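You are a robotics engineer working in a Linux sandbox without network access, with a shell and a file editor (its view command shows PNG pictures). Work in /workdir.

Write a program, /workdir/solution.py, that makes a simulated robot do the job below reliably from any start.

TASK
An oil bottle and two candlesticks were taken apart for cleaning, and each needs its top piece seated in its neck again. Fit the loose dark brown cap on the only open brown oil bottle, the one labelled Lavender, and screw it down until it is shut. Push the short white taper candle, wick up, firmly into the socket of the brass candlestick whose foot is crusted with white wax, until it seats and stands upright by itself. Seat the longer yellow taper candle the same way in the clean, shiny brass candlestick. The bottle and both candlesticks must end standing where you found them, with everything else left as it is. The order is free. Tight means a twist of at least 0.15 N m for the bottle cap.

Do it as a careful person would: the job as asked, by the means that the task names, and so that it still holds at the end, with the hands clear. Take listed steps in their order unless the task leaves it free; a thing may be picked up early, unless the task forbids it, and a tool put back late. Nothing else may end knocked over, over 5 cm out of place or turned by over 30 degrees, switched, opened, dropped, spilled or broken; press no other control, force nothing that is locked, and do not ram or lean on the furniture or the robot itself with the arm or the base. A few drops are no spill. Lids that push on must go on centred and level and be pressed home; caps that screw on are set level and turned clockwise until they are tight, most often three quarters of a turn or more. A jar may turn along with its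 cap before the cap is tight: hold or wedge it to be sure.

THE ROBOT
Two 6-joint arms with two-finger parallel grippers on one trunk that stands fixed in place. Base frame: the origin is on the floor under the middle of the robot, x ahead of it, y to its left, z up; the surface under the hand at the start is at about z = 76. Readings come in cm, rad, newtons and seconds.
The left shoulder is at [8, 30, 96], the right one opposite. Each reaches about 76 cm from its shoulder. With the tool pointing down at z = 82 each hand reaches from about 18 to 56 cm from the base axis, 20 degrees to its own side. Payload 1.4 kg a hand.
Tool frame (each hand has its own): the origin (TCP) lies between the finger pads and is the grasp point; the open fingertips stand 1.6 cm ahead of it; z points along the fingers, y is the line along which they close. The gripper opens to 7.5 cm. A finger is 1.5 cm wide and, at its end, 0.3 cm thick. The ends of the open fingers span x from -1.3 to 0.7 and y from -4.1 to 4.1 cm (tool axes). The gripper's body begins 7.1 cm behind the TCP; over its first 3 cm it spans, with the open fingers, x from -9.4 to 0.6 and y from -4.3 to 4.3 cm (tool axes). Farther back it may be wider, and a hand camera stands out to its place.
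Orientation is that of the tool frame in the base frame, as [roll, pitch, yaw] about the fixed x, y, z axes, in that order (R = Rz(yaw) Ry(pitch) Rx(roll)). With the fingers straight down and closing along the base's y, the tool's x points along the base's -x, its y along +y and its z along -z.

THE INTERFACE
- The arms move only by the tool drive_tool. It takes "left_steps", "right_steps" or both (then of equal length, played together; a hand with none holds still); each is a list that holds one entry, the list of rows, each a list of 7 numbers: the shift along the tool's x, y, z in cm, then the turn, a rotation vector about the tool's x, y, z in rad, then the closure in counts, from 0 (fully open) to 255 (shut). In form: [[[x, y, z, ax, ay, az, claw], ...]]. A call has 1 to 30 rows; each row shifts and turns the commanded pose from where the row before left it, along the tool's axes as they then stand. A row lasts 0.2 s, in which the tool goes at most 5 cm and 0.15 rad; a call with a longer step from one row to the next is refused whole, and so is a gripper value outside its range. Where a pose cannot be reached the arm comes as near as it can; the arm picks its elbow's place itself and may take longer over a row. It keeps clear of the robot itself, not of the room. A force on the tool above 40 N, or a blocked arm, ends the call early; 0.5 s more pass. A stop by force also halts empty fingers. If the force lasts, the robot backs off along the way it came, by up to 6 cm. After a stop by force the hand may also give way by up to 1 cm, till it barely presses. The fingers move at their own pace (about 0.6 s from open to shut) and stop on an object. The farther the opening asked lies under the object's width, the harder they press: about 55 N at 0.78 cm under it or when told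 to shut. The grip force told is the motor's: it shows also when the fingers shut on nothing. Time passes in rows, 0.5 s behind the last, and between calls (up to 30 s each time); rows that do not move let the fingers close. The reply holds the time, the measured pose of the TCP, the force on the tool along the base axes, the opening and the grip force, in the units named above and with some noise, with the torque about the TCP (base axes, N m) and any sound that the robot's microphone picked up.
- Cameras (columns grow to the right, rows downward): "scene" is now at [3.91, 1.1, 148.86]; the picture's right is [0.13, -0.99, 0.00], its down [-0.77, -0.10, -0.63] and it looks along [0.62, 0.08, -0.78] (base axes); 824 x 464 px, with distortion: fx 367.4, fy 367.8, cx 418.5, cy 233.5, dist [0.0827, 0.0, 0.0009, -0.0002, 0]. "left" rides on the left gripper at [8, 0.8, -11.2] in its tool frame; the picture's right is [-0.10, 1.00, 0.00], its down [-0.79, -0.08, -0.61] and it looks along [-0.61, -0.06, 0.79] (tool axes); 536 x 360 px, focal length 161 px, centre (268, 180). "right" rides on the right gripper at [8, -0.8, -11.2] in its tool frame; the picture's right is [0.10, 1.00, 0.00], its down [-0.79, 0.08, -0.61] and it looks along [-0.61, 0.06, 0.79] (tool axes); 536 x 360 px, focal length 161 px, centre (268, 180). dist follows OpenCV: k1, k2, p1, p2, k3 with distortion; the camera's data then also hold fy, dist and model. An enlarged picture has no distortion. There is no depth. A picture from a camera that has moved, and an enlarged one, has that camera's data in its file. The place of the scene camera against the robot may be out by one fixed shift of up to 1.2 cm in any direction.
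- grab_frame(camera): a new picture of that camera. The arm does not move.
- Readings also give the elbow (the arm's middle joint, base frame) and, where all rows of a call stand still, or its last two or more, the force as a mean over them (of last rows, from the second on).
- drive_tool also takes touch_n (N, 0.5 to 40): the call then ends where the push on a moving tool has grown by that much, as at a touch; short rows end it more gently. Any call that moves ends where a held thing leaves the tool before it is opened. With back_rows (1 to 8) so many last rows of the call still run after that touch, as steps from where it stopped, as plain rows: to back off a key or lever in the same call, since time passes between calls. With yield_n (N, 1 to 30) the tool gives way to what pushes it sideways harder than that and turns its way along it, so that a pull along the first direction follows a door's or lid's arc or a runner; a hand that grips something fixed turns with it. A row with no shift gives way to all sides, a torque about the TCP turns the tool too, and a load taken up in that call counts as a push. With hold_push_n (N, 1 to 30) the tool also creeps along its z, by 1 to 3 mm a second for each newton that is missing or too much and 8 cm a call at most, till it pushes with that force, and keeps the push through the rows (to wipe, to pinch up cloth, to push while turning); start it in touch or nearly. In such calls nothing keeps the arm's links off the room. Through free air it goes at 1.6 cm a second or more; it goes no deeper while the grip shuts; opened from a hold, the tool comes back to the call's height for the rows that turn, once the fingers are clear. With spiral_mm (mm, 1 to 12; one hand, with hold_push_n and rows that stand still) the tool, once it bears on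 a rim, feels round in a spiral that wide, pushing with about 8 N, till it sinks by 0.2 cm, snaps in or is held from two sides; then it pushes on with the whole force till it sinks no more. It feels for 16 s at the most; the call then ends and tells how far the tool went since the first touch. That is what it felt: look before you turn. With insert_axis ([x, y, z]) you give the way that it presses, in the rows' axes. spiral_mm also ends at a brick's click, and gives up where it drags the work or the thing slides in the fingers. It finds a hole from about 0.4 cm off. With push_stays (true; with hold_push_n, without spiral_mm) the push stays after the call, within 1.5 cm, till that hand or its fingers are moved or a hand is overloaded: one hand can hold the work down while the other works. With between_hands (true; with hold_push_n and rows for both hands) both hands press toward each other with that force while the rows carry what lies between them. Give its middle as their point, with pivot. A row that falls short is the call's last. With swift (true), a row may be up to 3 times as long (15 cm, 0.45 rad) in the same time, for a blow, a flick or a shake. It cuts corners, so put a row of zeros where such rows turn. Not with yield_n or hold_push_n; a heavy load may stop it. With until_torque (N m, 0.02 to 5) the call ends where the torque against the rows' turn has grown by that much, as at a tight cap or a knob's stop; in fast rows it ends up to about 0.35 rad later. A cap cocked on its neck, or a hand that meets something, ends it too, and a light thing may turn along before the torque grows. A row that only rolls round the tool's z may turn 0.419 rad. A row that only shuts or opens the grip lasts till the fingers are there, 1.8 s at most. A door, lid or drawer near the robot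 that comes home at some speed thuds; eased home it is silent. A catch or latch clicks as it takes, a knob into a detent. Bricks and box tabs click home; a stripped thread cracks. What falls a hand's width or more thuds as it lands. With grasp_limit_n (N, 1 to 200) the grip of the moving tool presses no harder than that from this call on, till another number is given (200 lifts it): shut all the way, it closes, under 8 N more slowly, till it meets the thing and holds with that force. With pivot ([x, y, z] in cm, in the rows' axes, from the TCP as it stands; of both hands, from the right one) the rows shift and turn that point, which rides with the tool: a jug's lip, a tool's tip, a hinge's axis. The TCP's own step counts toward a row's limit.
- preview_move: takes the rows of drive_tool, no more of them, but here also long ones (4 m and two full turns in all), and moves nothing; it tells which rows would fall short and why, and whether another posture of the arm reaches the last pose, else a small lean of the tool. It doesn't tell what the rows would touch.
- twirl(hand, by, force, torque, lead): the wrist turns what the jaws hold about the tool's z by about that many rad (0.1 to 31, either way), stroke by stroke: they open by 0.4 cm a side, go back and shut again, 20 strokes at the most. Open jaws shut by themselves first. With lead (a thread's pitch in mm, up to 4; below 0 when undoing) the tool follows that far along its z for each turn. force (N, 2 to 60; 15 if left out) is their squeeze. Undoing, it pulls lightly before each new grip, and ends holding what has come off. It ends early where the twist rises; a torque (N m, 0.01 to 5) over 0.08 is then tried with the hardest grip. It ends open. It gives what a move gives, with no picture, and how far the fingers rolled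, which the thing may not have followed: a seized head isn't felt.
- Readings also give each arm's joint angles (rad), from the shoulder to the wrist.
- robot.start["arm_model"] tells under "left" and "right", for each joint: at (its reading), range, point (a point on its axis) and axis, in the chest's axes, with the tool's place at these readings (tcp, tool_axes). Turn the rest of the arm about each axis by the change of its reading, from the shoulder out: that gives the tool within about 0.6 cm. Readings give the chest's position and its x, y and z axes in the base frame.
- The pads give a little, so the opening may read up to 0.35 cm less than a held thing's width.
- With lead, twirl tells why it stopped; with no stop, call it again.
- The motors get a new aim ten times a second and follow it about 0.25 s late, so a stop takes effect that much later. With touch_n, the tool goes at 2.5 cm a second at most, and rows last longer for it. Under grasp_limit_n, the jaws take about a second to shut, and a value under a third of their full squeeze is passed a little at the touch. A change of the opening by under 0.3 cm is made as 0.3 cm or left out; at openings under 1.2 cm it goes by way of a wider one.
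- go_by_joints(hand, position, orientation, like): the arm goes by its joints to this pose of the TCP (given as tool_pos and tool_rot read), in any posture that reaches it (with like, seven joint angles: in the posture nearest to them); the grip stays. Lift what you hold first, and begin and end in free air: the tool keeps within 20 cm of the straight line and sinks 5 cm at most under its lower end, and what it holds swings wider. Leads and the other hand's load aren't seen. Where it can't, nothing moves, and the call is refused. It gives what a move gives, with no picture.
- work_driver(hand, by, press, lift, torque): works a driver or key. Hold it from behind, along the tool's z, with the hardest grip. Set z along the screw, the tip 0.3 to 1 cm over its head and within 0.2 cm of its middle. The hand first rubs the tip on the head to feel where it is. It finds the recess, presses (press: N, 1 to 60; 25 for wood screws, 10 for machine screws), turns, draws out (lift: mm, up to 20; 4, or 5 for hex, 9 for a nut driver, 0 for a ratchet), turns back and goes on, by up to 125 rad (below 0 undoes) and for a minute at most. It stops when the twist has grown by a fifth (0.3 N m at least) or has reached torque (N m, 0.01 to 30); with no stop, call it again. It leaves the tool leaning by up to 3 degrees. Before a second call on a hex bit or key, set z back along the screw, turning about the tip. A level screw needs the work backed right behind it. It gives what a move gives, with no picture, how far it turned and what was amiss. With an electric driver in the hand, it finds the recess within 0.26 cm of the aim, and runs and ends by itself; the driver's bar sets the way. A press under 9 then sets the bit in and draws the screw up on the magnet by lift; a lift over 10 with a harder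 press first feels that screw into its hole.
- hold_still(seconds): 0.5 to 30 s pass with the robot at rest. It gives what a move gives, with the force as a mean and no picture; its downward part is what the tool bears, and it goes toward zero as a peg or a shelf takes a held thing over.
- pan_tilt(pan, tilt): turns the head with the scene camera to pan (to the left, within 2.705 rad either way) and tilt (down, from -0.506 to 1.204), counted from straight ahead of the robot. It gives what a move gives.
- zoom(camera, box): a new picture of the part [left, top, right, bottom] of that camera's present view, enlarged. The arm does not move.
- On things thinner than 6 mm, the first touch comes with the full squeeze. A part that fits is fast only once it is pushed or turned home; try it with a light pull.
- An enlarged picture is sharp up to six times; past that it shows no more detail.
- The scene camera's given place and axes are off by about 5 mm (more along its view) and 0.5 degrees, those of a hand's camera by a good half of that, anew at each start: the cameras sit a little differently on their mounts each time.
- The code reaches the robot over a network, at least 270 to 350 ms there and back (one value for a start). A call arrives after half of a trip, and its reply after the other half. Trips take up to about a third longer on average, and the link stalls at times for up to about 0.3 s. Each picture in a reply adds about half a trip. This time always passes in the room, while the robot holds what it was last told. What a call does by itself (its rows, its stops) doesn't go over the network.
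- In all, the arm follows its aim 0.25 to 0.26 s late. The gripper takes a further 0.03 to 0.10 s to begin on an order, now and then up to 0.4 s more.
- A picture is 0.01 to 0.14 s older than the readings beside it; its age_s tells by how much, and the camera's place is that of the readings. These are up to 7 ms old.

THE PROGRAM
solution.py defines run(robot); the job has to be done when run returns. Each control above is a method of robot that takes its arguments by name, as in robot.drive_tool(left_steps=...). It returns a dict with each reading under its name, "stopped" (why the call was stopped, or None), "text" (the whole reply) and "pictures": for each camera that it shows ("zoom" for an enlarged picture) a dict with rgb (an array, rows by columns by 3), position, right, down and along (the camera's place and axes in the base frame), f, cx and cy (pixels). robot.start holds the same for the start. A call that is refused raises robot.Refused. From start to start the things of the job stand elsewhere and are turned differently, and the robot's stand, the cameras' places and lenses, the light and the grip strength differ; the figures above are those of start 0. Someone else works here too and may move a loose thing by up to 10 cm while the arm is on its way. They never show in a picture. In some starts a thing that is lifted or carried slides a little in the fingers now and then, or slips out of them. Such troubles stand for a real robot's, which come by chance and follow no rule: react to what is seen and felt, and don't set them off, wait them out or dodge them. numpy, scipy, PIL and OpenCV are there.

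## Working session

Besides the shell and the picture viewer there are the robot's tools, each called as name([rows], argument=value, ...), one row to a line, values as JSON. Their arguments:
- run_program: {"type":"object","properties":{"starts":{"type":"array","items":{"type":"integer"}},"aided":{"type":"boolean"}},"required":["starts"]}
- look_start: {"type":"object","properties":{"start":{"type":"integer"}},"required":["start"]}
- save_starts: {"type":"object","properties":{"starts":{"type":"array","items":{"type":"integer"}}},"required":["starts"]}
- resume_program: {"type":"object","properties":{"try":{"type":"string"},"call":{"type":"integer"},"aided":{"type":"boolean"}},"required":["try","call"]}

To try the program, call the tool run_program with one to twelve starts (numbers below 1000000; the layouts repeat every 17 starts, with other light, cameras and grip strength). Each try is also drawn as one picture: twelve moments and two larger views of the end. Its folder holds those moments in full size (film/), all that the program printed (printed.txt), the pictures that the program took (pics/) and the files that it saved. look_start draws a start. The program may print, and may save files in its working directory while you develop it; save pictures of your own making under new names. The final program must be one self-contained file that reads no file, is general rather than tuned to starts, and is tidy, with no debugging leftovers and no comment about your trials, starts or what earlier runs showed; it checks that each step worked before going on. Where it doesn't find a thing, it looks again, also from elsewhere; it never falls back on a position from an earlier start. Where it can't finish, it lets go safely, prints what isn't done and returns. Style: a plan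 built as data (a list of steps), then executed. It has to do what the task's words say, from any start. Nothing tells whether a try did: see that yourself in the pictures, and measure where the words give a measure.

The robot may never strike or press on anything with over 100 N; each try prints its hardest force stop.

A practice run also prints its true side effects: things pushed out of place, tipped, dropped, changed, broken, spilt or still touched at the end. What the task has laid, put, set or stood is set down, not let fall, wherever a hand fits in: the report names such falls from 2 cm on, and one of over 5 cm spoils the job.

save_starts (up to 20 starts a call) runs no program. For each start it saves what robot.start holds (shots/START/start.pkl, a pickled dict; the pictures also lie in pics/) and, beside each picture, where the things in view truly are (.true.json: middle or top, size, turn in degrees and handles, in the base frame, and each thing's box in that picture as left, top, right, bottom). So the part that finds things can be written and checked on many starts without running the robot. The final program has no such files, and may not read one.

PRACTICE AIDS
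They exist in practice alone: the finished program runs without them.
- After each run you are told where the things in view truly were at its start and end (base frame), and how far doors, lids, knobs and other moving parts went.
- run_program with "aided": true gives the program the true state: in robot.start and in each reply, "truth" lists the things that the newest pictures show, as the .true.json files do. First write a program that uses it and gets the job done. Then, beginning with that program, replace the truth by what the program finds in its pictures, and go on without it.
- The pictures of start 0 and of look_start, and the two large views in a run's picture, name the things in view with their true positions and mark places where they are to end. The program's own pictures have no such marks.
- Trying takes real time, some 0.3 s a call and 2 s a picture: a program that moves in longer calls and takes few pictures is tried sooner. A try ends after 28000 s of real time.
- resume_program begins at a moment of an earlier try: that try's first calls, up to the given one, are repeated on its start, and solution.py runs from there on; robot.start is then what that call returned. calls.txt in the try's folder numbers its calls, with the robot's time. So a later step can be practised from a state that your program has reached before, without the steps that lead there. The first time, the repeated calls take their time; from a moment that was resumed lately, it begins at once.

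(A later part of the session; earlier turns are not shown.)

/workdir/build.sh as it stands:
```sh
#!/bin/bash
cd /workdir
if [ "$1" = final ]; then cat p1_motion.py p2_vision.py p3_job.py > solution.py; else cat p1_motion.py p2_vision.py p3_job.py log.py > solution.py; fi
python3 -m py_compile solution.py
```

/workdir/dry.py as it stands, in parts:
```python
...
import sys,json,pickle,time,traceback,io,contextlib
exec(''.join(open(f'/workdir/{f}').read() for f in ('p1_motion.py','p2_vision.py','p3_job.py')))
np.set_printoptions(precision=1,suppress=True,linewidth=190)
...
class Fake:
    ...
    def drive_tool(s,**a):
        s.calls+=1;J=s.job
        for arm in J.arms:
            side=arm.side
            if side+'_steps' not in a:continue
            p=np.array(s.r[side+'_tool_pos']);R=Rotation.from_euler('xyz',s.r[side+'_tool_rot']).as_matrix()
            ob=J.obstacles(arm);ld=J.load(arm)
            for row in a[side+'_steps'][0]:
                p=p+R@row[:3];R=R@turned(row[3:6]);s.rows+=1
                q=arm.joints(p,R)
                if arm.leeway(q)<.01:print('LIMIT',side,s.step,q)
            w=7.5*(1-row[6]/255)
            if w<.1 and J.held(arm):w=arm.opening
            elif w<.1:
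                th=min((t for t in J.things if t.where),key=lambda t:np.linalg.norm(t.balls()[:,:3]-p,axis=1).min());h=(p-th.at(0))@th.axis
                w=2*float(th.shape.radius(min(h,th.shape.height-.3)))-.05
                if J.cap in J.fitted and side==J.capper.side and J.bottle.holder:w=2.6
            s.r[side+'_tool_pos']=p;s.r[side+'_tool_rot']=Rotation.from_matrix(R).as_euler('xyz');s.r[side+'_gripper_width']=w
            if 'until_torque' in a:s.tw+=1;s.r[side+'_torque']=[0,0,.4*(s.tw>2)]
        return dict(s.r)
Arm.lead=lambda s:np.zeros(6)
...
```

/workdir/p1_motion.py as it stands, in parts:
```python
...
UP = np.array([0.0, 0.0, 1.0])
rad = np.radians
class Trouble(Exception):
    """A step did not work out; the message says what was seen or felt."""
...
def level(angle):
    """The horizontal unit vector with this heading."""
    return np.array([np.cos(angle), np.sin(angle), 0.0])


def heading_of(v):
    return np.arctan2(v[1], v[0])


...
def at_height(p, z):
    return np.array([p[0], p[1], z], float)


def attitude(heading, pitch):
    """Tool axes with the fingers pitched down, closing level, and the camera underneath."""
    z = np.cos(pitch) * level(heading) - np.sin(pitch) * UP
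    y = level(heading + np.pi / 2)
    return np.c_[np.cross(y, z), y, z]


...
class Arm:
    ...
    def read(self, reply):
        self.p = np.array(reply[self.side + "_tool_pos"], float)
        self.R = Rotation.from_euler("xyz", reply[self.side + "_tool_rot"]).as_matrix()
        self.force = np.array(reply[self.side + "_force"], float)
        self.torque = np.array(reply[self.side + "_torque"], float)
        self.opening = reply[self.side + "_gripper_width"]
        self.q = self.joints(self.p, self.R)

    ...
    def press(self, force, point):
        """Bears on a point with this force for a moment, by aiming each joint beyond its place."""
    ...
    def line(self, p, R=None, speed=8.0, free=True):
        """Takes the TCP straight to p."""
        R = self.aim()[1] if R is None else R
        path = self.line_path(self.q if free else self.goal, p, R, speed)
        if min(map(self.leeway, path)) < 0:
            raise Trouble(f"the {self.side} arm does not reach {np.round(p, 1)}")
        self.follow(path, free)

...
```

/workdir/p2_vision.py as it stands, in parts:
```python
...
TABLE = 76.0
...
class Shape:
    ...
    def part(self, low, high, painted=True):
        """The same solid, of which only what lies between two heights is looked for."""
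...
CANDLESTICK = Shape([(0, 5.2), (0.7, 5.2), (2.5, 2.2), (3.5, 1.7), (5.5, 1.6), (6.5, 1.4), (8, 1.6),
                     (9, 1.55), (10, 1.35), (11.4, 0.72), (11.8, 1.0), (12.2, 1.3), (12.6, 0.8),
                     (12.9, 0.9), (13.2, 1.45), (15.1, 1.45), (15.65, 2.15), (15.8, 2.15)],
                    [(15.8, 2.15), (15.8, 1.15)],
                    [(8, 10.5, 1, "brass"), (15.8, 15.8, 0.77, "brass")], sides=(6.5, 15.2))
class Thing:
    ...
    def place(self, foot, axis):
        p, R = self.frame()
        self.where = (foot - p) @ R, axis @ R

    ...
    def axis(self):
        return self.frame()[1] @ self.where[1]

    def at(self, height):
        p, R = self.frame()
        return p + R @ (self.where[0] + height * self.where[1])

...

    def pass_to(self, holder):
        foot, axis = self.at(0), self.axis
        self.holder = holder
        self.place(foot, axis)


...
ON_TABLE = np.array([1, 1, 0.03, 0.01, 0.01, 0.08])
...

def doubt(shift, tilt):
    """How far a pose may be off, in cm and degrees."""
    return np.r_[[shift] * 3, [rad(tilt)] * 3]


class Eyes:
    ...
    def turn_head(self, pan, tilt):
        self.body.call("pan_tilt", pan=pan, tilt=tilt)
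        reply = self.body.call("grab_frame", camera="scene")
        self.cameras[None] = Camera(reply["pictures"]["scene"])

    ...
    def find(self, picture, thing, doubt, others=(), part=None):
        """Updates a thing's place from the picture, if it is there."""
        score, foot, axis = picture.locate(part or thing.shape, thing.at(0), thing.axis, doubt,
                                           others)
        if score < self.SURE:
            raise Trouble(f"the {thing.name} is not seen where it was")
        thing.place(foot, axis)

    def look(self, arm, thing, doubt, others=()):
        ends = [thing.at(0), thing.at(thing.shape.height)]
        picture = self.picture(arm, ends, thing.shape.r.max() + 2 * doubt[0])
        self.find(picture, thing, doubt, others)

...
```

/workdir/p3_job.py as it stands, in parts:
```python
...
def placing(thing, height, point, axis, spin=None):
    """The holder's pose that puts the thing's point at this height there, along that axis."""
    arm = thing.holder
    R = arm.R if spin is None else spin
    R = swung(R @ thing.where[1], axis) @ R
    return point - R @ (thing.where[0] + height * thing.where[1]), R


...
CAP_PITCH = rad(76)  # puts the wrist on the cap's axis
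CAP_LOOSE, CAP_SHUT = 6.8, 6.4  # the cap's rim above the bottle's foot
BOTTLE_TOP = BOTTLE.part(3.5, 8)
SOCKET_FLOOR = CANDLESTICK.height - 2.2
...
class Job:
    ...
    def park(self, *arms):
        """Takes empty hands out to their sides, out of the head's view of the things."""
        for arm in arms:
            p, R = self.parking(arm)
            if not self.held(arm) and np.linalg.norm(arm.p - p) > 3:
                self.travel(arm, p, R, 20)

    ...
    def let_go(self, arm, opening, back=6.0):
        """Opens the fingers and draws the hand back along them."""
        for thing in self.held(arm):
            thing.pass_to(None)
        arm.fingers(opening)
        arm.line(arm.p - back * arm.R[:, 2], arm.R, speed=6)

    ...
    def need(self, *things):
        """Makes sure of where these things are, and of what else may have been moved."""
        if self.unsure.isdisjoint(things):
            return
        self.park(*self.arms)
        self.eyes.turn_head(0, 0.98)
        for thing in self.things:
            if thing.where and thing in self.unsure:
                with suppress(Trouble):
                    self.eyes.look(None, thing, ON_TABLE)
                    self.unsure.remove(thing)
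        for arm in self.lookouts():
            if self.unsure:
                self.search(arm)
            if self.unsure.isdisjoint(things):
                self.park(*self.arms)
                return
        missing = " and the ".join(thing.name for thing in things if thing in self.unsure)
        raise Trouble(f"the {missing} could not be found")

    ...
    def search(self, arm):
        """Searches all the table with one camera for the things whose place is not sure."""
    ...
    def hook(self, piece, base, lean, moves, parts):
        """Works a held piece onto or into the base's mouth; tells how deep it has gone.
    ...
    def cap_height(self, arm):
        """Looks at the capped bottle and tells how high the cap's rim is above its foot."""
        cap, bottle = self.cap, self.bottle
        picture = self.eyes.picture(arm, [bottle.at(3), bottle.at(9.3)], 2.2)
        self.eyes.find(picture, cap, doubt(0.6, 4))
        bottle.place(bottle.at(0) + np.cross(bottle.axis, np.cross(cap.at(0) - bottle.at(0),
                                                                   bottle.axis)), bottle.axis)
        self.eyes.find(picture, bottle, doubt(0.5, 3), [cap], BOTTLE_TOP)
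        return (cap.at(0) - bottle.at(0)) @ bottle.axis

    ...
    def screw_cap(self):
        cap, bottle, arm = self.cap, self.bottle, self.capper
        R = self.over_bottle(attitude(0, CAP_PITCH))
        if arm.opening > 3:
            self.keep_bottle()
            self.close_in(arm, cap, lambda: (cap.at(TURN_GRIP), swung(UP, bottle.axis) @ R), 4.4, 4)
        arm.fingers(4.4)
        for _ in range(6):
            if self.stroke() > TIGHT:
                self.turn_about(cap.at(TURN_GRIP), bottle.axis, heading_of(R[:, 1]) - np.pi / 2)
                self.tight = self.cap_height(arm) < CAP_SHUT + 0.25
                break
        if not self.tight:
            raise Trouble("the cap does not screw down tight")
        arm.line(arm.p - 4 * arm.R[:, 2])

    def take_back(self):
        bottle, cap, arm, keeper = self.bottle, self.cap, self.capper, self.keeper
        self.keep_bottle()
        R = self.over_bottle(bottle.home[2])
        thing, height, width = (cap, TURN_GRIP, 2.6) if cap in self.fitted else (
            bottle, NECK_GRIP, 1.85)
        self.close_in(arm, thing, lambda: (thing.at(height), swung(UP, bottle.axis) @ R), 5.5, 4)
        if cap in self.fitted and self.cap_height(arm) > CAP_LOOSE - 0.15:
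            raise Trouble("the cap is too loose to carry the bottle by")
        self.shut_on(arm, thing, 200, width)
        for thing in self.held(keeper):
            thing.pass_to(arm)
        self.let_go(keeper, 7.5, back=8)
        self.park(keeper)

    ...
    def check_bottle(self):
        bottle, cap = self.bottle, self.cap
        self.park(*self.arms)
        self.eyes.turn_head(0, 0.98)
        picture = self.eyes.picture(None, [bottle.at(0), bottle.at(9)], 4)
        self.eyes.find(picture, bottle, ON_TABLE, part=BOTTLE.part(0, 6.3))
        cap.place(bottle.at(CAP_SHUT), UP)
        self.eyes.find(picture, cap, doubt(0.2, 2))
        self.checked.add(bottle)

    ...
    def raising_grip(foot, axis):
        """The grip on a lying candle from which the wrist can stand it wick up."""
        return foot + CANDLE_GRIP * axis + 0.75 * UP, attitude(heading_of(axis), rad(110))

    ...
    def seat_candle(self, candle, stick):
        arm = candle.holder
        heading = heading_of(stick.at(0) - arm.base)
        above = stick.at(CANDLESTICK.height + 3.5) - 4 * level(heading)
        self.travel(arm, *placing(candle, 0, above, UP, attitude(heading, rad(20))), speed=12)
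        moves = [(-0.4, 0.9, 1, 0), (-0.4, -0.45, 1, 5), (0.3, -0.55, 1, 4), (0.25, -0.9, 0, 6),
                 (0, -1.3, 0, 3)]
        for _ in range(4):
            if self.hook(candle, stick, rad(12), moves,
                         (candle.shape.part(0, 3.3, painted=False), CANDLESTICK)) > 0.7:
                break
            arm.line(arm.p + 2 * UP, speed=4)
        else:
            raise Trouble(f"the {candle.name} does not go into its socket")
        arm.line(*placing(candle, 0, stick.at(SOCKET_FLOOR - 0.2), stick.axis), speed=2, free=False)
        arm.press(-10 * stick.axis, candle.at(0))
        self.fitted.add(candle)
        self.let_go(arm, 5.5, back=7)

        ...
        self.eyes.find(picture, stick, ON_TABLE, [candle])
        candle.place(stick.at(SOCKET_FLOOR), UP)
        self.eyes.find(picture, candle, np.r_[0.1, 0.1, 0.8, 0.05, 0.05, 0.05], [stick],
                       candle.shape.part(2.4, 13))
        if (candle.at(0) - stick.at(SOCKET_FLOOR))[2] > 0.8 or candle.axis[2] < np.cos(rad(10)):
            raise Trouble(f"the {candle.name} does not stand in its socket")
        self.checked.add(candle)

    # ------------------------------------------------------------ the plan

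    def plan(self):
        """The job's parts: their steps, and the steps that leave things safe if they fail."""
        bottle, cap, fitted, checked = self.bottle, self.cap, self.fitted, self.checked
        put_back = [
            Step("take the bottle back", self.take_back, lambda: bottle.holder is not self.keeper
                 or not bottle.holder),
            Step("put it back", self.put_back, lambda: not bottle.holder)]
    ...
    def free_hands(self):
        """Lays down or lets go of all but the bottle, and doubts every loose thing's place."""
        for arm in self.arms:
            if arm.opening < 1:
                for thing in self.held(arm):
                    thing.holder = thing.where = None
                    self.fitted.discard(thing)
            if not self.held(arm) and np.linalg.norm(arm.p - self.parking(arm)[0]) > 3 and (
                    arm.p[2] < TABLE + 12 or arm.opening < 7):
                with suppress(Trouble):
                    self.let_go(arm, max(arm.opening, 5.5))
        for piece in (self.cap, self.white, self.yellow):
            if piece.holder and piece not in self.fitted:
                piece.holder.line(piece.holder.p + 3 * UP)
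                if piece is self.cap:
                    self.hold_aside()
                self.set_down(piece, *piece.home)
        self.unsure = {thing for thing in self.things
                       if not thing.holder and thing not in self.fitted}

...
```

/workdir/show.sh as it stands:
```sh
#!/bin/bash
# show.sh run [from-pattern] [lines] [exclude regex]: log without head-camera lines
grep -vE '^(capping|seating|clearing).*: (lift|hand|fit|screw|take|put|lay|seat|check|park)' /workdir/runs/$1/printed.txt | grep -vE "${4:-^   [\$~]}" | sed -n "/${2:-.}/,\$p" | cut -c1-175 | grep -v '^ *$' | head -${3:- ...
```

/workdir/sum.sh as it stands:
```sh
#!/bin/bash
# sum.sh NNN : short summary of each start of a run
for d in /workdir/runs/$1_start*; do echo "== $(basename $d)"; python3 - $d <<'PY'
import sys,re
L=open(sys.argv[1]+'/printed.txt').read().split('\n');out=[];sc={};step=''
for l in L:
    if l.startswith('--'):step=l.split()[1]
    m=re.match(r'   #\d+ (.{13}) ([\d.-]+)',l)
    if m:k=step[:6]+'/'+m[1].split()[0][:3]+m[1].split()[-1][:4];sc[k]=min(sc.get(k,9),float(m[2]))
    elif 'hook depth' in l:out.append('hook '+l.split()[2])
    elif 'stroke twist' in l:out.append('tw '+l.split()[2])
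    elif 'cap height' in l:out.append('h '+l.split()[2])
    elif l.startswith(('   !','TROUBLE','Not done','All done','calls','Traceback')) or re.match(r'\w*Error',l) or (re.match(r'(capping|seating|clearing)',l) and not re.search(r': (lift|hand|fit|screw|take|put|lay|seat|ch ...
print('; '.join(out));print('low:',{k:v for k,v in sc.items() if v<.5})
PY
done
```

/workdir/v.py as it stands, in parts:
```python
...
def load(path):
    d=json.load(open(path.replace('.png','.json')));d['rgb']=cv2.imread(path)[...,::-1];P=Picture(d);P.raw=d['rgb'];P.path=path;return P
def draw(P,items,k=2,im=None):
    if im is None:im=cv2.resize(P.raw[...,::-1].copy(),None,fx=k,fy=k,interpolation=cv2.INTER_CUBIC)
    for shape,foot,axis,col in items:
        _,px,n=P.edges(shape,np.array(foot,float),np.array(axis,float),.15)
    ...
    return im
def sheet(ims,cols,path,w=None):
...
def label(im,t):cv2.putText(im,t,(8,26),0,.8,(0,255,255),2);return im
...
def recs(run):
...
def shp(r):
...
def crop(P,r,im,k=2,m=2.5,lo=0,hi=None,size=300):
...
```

View /workdir/view/a.png

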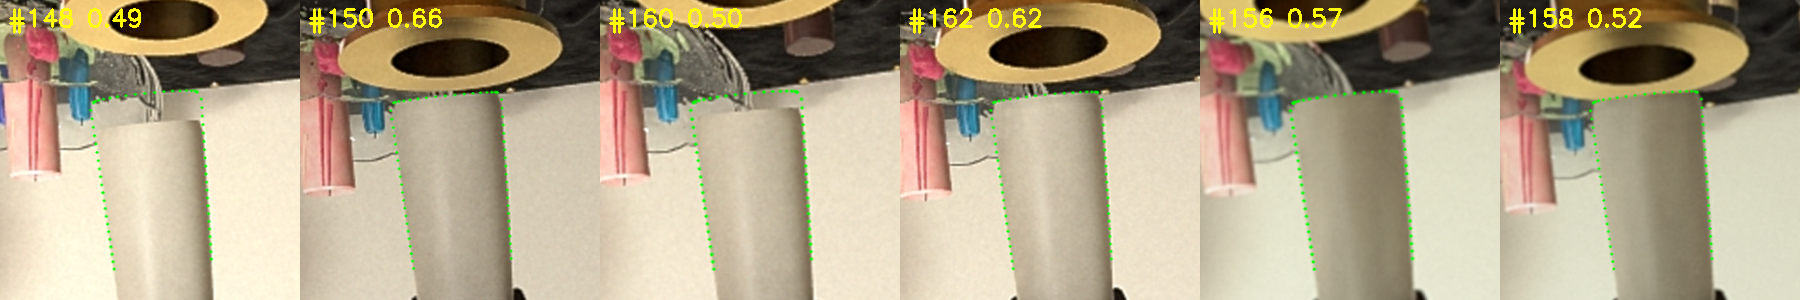

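```bash
cd /workdir && python3 - <<'EOF'
s=open('p2_vision.py').read()
s=s.replace('''    def pass_to(self, holder):
''','''    def rest(self):
        """Takes it that the thing stands or lies on the table, where it is."""
        if self.axis[2] > 0.7:
            self.place(at_height(self.middle, TABLE), UP)
        else:
            self.place(at_height(self.at(0), TABLE + self.shape.r.max()),
                       level(heading_of(self.axis)))

    def pass_to(self, holder):
''')
open('p2_vision.py','w').write(s)
s=open('p3_job.py').read()
s=s.replace('''                with suppress(Trouble):
                    self.eyes.look(None, thing, ON_TABLE)
''','''                with suppress(Trouble):
                    thing.rest()
                    self.eyes.look(None, thing, ON_TABLE)
''')
s=s.replace('''        bottle.place(bottle.at(0) + np.cross(bottle.axis, np.cross(cap.at(0) - bottle.at(0),
                                                                   bottle.axis)), bottle.axis)
        self.eyes.find(picture, bottle, doubt(0.5, 3), [cap], BOTTLE_TOP)
''','''        bottle.place(cap.at(0) - (cap.at(0) - bottle.at(0)) @ bottle.axis * bottle.axis, bottle.axis)
        self.eyes.find(picture, bottle, doubt(0.1, 2, height=0.6), [cap], BOTTLE_TOP)
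''')
s=s.replace("self.cap_height(arm) < CAP_SHUT + 0.25","self.cap_height(arm) < CAP_SHUT + 0.3")
s=s.replace("if cap in self.fitted and self.cap_height(arm) > CAP_LOOSE - 0.15:","if cap in self.fitted and not self.tight and self.cap_height(arm) > CAP_LOOSE - 0.15:")
s=s.replace('''        picture = self.eyes.picture(None, [bottle.at(0), bottle.at(9)], 4)
''','''        bottle.rest()
        picture = self.eyes.picture(None, [bottle.at(0), bottle.at(9)], 4)
''')
s=s.replace("attitude(heading_of(axis), rad(110))","attitude(heading_of(axis), SEAT_PITCH + np.pi / 2)").replace("attitude(heading, rad(20))), speed=12)","attitude(heading, SEAT_PITCH)), speed=12)")
s=s.replace("CAP_LOOSE, CAP_SHUT =","SEAT_PITCH = rad(32)  # of the hand that holds a candle upright\nCAP_LOOSE, CAP_SHUT =")
i=s.index("        for _ in range(4):\n            if self.hook(candle");j=s.index("    # ------------------------------------------------------------ the plan")
s=s[:i]+'''        parts = candle.shape.part(0, 3.3, painted=False), CANDLESTICK
        for _ in range(6):
            if self.hook(candle, stick, rad(12), moves, parts) > 0.7:
                arm.line(*placing(candle, 0, stick.at(SOCKET_FLOOR - 0.2), stick.axis), speed=2,
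                         free=False)
                if (candle.at(0) - stick.at(SOCKET_FLOOR)) @ stick.axis < 0.7:
                    break
            arm.line(arm.p + 2.5 * stick.axis, speed=4)
        else:
            raise Trouble(f"the {candle.name} does not go into its socket")
        arm.press(-10 * stick.axis, candle.at(0))
        self.fitted.add(candle)
        self.let_go(arm, 5.5, back=7)

    def check_candle(self, candle, stick):
        self.park(*self.arms)
        self.eyes.turn_head(0, 0.98)
        stick.rest()
        candle.place(stick.at(SOCKET_FLOOR), UP)
        picture = self.eyes.picture(None, [stick.at(5), candle.at(candle.shape.height)], 4)
        with suppress(Trouble):
            self.eyes.find(picture, stick, ON_TABLE, [candle])
            candle.place(stick.at(SOCKET_FLOOR), UP)
            self.eyes.find(picture, candle, doubt(0.15, 3, height=0.8), [stick],
                           candle.shape.part(2.4, candle.shape.height))
            if (candle.at(0) - stick.at(SOCKET_FLOOR))[2] < 0.8 and candle.axis[2] > np.cos(rad(10)):
                self.checked |= {candle, stick}
                return
        self.unsure.add(candle)
        self.search(None)
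        if candle not in self.unsure:
            self.fitted.remove(candle)
        raise Trouble(f"the {candle.name} is not seen standing in its socket")

'''+s[j:]
s=s.replace('''        self.unsure = {thing for thing in self.things
                       if not thing.holder and thing not in self.fitted}''','''        self.unsure = {thing for thing in self.things
                       if not thing.holder} - self.fitted - self.checked''')
open('p3_job.py','w').write(s)
s=open('p2_vision.py').read()
s=s.replace('''def doubt(shift, tilt):
    """How far a pose may be off, in cm and degrees."""
    return np.r_[[shift] * 3, [rad(tilt)] * 3]''','''def doubt(shift, tilt, height=None):
    """How far a pose may be off, in cm and degrees."""
    return np.r_[shift, shift, height or shift, [rad(tilt)] * 3]''')
open('p2_vision.py','w').write(s)
s=open('dry.py').read()
s=s.replace("            if 'until_torque' in a:s.tw+=1;s.r[side+'_torque']=[0,0,.4*(s.tw>2)]\n","            if s.step=='screw it tight':s.tw+=1;s.r[side+'_torque']=[0,0,.8*(s.tw>33)]\n")
open('dry.py','w').write(s)
EOF
./build.sh; python3 dry.py | cut -c1-200 | grep -v ' ok$'
```

```text
(no output)
```

run_program(starts=[5,6], aided=true)

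```text
start 5: the program ran to its end; ended at 437 s after 222 calls; force stops 0; side effects: none; picture: runs/029_start5/film.png
truly, at the start (base frame, cm): lavender oil bottle middle [47.8, 1.0, 80.0], turned -134.0 degrees; white taper candle middle [45.7, 25.0, 77.0], turned -90.0 degrees; waxy candlestick socket top [61.0, 17.0, 89.6], turned -89.0 degrees; yellow taper candle middle [43.5, -26.0, 77.0], turned -90.0 degrees; brass candlestick socket top [61.0, -18.0, 89.6], turned -97.0 degrees; bottle cap middle [44.0, 8.0, 77.1], turned -90.0 degrees; brass candlestick middle [61.0, -18.0, 83.9], turned -90.0 degrees; waxy candlestick middle [61.0, 17.0, 83.9], turned -90.0 degrees; shelter card middle [66.4, 41.1, 76.2], its own corners [[59.0, 45.5, 76.1], [59.6, 35.8, 76.1], [73.8, 36.7, 76.1], [73.2, 46.4, 76.1]], 100% lying open; purple stone middle [67.5, 41.0, 77.0], turned 145.0 degrees; trust card middle [67.0, -42.6, 76.9], its own corners [[59.8, -37.9, 76.8], [60.0, -47.5, 76.8], [74.2, -47.3, 76.9], [74.0, -37.6, 76.9]], 100% lying open; renewal card middle [66.9, 54.9, 76.2], its own corners [[60.2, 60.3, 76.1], [59.5, 50.6, 76.1], [73.6, 49.5, 76.1], [74.4, 59.2, 76.1]], 100% lying open; marbled begin card middle [66.4, -4.1, 76.1], its own corners [[60.5, 2.1, 76.0], [58.4, -7.4, 76.0], [72.3, -10.4, 76.0], [74.3, -0.9, 76.1]], 100% lying open; pink stone middle [68.0, 55.0, 77.0], turned -74.0 degrees; marbled listen card middle [67.5, -56.5, 76.1], its own corners [[59.9, -52.4, 76.0], [60.9, -62.1, 76.0], [75.1, -60.6, 76.0], [74.1, -50.9, 76.0]], 100% lying open; marbled breathe card middle [69.4, -2.7, 76.0], its own corners [[61.7, 1.1, 76.0], [63.1, -8.5, 76.0], [77.1, -6.5, 76.0], [75.7, 3.1, 76.0]], 100% lying open
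truly, at the end (base frame, cm): lavender oil bottle middle [47.4, 1.5, 80.0], turned -135.0 degrees; white taper candle middle [61.3, 16.9, 93.8], turned 81.0 degrees; waxy candlestick socket top [61.3, 17.0, 89.6], turned -89.0 degrees; yellow taper candle middle [61.0, -18.0, 96.1], turned 112.0 degrees; brass candlestick socket top [61.0, -18.0, 89.6], turned -97.0 degrees
truly, parts that move: lighter trigger slides from 0 (shut) to 9 (open) mm: -0 at the start, -0 to -0 on the way, -0 at the end
                                                                                                                                                                                                                                                                                                                                                                                                                                                                                                                                                                                                                                                                                                                                                                                                                                                                                                                                                                                                                                                                                                                                                                                                                                                                                                                                                                                                                                                                                                                                                                                                                                                                                                                                                                                                                                                                                                                                                                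                                                                                                                                                                                                                                                                                                                                                                                                                                                                                                                                                                                                                                  .

start 6: the program ran to its end; ended at 407 s after 204 calls; force stops 0; side effects: none; picture: runs/029_start6/film.png
truly, at the start (base frame, cm): lavender oil bottle middle [50.4, 4.6, 80.0], turned -53.0 degrees; white taper candle middle [45.7, 25.0, 77.0], turned -90.0 degrees; waxy candlestick socket top [61.0, 17.0, 89.6], turned -89.0 degrees; yellow taper candle middle [43.5, -26.0, 77.0], turned -90.0 degrees; brass candlestick socket top [61.0, -18.0, 89.6], turned -97.0 degrees; bottle cap middle [44.0, 8.0, 77.1], turned -90.0 degrees; brass candlestick middle [61.0, -18.0, 83.9], turned -90.0 degrees; waxy candlestick middle [61.0, 17.0, 83.9], turned -90.0 degrees; shelter card middle [66.4, 41.1, 76.2], its own corners [[59.0, 45.5, 76.1], [59.6, 35.8, 76.1], [73.8, 36.7, 76.1], [73.2, 46.4, 76.1]], 100% lying open; purple stone middle [67.5, 41.0, 77.0], turned 145.0 degrees; trust card middle [67.0, -42.6, 76.9], its own corners [[59.8, -37.9, 76.8], [60.0, -47.5, 76.8], [74.2, -47.3, 76.9], [74.0, -37.6, 76.9]], 100% lying open; renewal card middle [66.9, 54.9, 76.2], its own corners [[60.2, 60.3, 76.1], [59.5, 50.6, 76.1],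 [73.6, 49.5, 76.1], [74.4, 59.2, 76.1]], 100% lying open; marbled begin card middle [66.4, -4.1, 76.1], its own corners [[60.5, 2.1, 76.0], [58.4, -7.4, 76.0], [72.3, -10.4, 76.0], [74.3, -0.9, 76.1]], 100% lying open; pink stone middle [68.0, 55.0, 77.0], turned -74.0 degrees; marbled listen card middle [67.5, -56.5, 76.1], its own corners [[59.9, -52.4, 76.0], [60.9, -62.1, 76.0], [75.1, -60.6, 76.0], [74.1, -50.9, 76.0]], 100% lying open; marbled breathe card middle [69.4, -2.7, 76.0], its own corners [[61.7, 1.1, 76.0], [63.1, -8.5, 76.0], [77.1, -6.5, 76.0], [75.7, 3.1, 76.0]], 100% lying open
truly, at the end (base frame, cm): lavender oil bottle middle [49.8, 5.1, 80.0], turned -53.0 degrees; white taper candle middle [61.1, 17.0, 93.8], turned 62.0 degrees; waxy candlestick socket top [61.0, 17.0, 89.6], turned -88.0 degrees; yellow taper candle middle [61.1, -18.0, 96.1], turned 100.0 degrees; brass candlestick socket top [61.0, -18.0, 89.6], turned -97.0 degrees
                                                                                                                                                                                                                                                                                                                                                                                                                                                                                                                                                                                                                                                                                                                                                                                                                                                                                                                                                                                                                                                                                                                                                                                                                                                                                                                                                                                                                                                                   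                                                                                                                                                                                                                                                                                                                                                                                                                                                                                                                                                                                                                                                                                                                                                                                                                                                                                                                                                                                                                                                                                                                               .
```

```bash
cd /workdir && ./sum.sh 029
```

```text
== 029_start5
hook 1.14; h 7.07; tw 0.05; tw 0.02; tw 0.38; h 6.50; h 6.55; hook -0.26; hook -0.45; hook 1.57; hook 1.17; <check_candle> All done.; <check_candle> calls 222 pics 54
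low: {}
== 029_start6
hook 1.14; h 7.01; tw 0.05; tw 0.06; tw 0.47; h 6.51; h 6.52; hook 1.34; hook 1.46; <check_candle> All done.; <check_candle> calls 204 pics 50
low: {}
```

```bash
cd /workdir; ./show.sh 029_start5 seat_candle 38 '^   [$]' | cut -c1-150; python3 -c "
from v import *
ims=[];R=[r for r in recs('029_start5') if r['step']=='seat_candle']
for n in sorted({r['n'] for r in R}):
    rs=[r for r in R if r['n']==n];P=load(rs[0]['path']);im=draw(P,[(shp(r),r['out'][1],r['out'][2],(0,255,0)) for r in rs])
    ims.append(label(crop(P,rs[0],im,lo=-3,hi=1.5,m=1.8),'#%d'%n))
sheet(ims,4,'view/a.png',300)
"
```

```text
-- seat_candle call 140 t 274.6
   #143 white candle  0.77 mid [61.79 15.93 98.04] moved [-0.44 -0.43 -0.06] lean [12.2 -2.1] turned 0.8 | [61.6, 16.3, 97.4] y80 t14
   #143 waxy candlest 0.70 mid [61.96 16.62 84.4 ] moved [0.04 0.19 0.5 ] lean [-1.8 -0.3] turned 1.9 | [61.0, 17.0, 83.9] y-90 t0
   #145 white candle  0.79 mid [61.87 16.46 97.14] moved [-0.1   0.03 -0.09] lean [ 9.8 -3.2] turned 0.1 | [61.7, 16.7, 96.3] y80 t12
   #145 waxy candlest 0.63 mid [62.02 16.65 84.51] moved [0.06 0.02 0.11] lean [-2.2 -0.2] turned 0.4 | [61.0, 17.0, 83.9] y-90 t0
   ~contact left [61.88 16.69 97.72] off [ 0.39 -0.07  0.64] [62.4, 16.7, 96.2] y80 t10 [61.0, 17.0, 83.9] y-90 t0
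   ~contact left [62.41 16.59 97.66] off [ 0.24 -0.01  0.65] [62.9, 16.6, 96.1] y80 t11 [61.0, 17.0, 83.9] y-90 t0
   ~contact left [61.48 16.8  97.73] off [ 0.39 -0.06  1.16] [62.3, 16.8, 96.1] y80 t2 [61.0, 17.0, 83.9] y-90 t0
   ~contact left [61.45 16.81 97.7 ] off [ 0.58 -0.11  1.54] [62.3, 16.8, 96.1] y80 t3 [61.0, 17.0, 83.9] y-90 t0
   hook depth -0.26 [62.3, 16.8, 96.1] y80 t3 [61.0, 17.0, 83.9] y-90 t0
   #153 white candle  0.86 mid [61.84 16.22 98.97] moved [ 0.   -0.    0.09] lean [ 8.7 -2.9] turned 1.0 | [61.8, 16.8, 98.2] y80 t12
   #153 waxy candlest 0.72 mid [61.95 16.37 84.44] moved [-0.07 -0.28 -0.07] lean [-1.9 -0.3] turned 0.3 | [61.0, 17.0, 83.9] y-90 t0
   #155 white candle  0.82 mid [61.81 15.97 96.97] moved [-0.01  0.02  0.  ] lean [ 9.7 -2.9] turned 0.3 | [61.8, 16.5, 96.2] y81 t13
   #155 waxy candlest 0.62 mid [61.95 16.3  84.38] moved [ 0.01 -0.07 -0.06] lean [-2.1 -0. ] turned 0.4 | [61.0, 17.0, 83.9] y-90 t0
   ~contact left [62.   16.22 97.69] off [ 0.54 -0.22  0.83] [62.5, 16.3, 96.1] y80 t11 [61.0, 17.0, 83.9] y-90 t0
   ~contact left [62.38 16.15 97.62] off [ 0.24 -0.12  0.83] [62.8, 16.2, 96.1] y80 t11 [61.0, 17.0, 83.9] y-90 t0
   ~contact left [61.53 16.3  97.69] off [ 0.45 -0.23  1.33] [62.3, 16.4, 96.1] y80 t1 [61.0, 17.0, 83.9] y-90 t0
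   ~contact left [61.56 16.4  97.69] off [ 0.7  -0.19  1.74] [62.3, 16.4, 96.1] y80 t2 [61.0, 17.0, 83.9] y-90 t0
   hook depth -0.45 [62.3, 16.4, 96.1] y80 t2 [61.0, 17.0, 83.9] y-90 t0
   #163 white candle  0.86 mid [61.86 16.28 98.97] moved [-0.05  0.04 -0.02] lean [ 8.9 -2.7] turned 0.6 | [61.8, 16.6, 98.2] y80 t13
   #163 waxy candlest 0.75 mid [61.98 16.62 84.43] moved [0.03 0.31 0.06] lean [-1.9 -0.3] turned 0.4 | [61.0, 17.0, 83.9] y-90 t0
   #165 white candle  0.82 mid [61.94 16.43 97.28] moved [-0.01 -0.04  0.04] lean [ 9.9 -3.3] turned 0.2 | [61.9, 16.7, 96.5] y80 t14
   #165 waxy candlest 0.61 mid [62.01 16.64 84.39] moved [ 0.03  0.02 -0.05] lean [-2.1 -0.3] turned 0.2 | [61.0, 17.0, 83.9] y-90 t0
   ~contact left [61.56 16.71 97.01] off [-0.03  0.    0.15] [61.9, 16.8, 95.4] y81 t14 [61.0, 17.0, 83.9] y-90 t0
   ~contact left [61.79 16.67 97.  ] off [-0.48  0.13  0.21] [62.1, 16.8, 95.4] y81 t14 [61.1, 17.0, 84.0] y-90 t1
   ~contact left [60.9 16.9 96.1] off [-0.31  0.09 -0.28] [61.5, 16.9, 94.4] y81 t4 [61.1, 17.0, 84.0] y-90 t1
   ~contact left [60.73 16.92 95.7 ] off [-0.25  0.05 -0.27] [61.3, 16.9, 94.0] y81 t3 [61.1, 17.0, 83.9] y-90 t0
   hook depth 1.57 [61.3, 16.9, 94.0] y81 t3 [61.1, 17.0, 83.9] y-90 t0
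   ~contact left [61.07 16.87 95.5 ] off [ 0.05 -0.    0.63] [61.7, 16.9, 93.9] y81 t2 [61.5, 17.0, 84.0] y-90 t1
   pressed [60.84 16.87 95.55] [61.5, 16.9, 93.9] y81 t2 [61.3, 17.0, 83.9] y-90 t0
-- check_candle call 174 t 339.3
-- turn_candle call 182 t 348.1
   #185 yellow candle 0.93 mid [ 43.05 -26.49  77.15] moved [-2.4  -0.19  0.1 ] lean [-177.1    0.3] turned 2.8 | [43.5, -26.0, 77.0] y-90 t91
   #187 yellow candle 0.82 mid [ 43.44 -26.27  77.04] moved [ 0.39  0.23 -0.11] lean [-176.9    2.4] turned 2.2 | [43.5, -26.0, 77.0] y-90 t91
   grip right [ 43.49 -26.3   77.83] 1.82
   ~contact right [ 45.93 -26.33  77.66] off [ 0.02 -0.02  0.23] [46.3, -26.4, 77.1] y172 t89 [61.0, -18.0, 83.9] y-90 t0
   ~contact right [ 45.95 -26.34  77.65] off [ 0.04 -0.03  0.62] [46.3, -26.4, 77.1] y172 t89 [61.0, -18.0, 83.9] y-90 t0
-- lift_candle call 195 t 379.2
```

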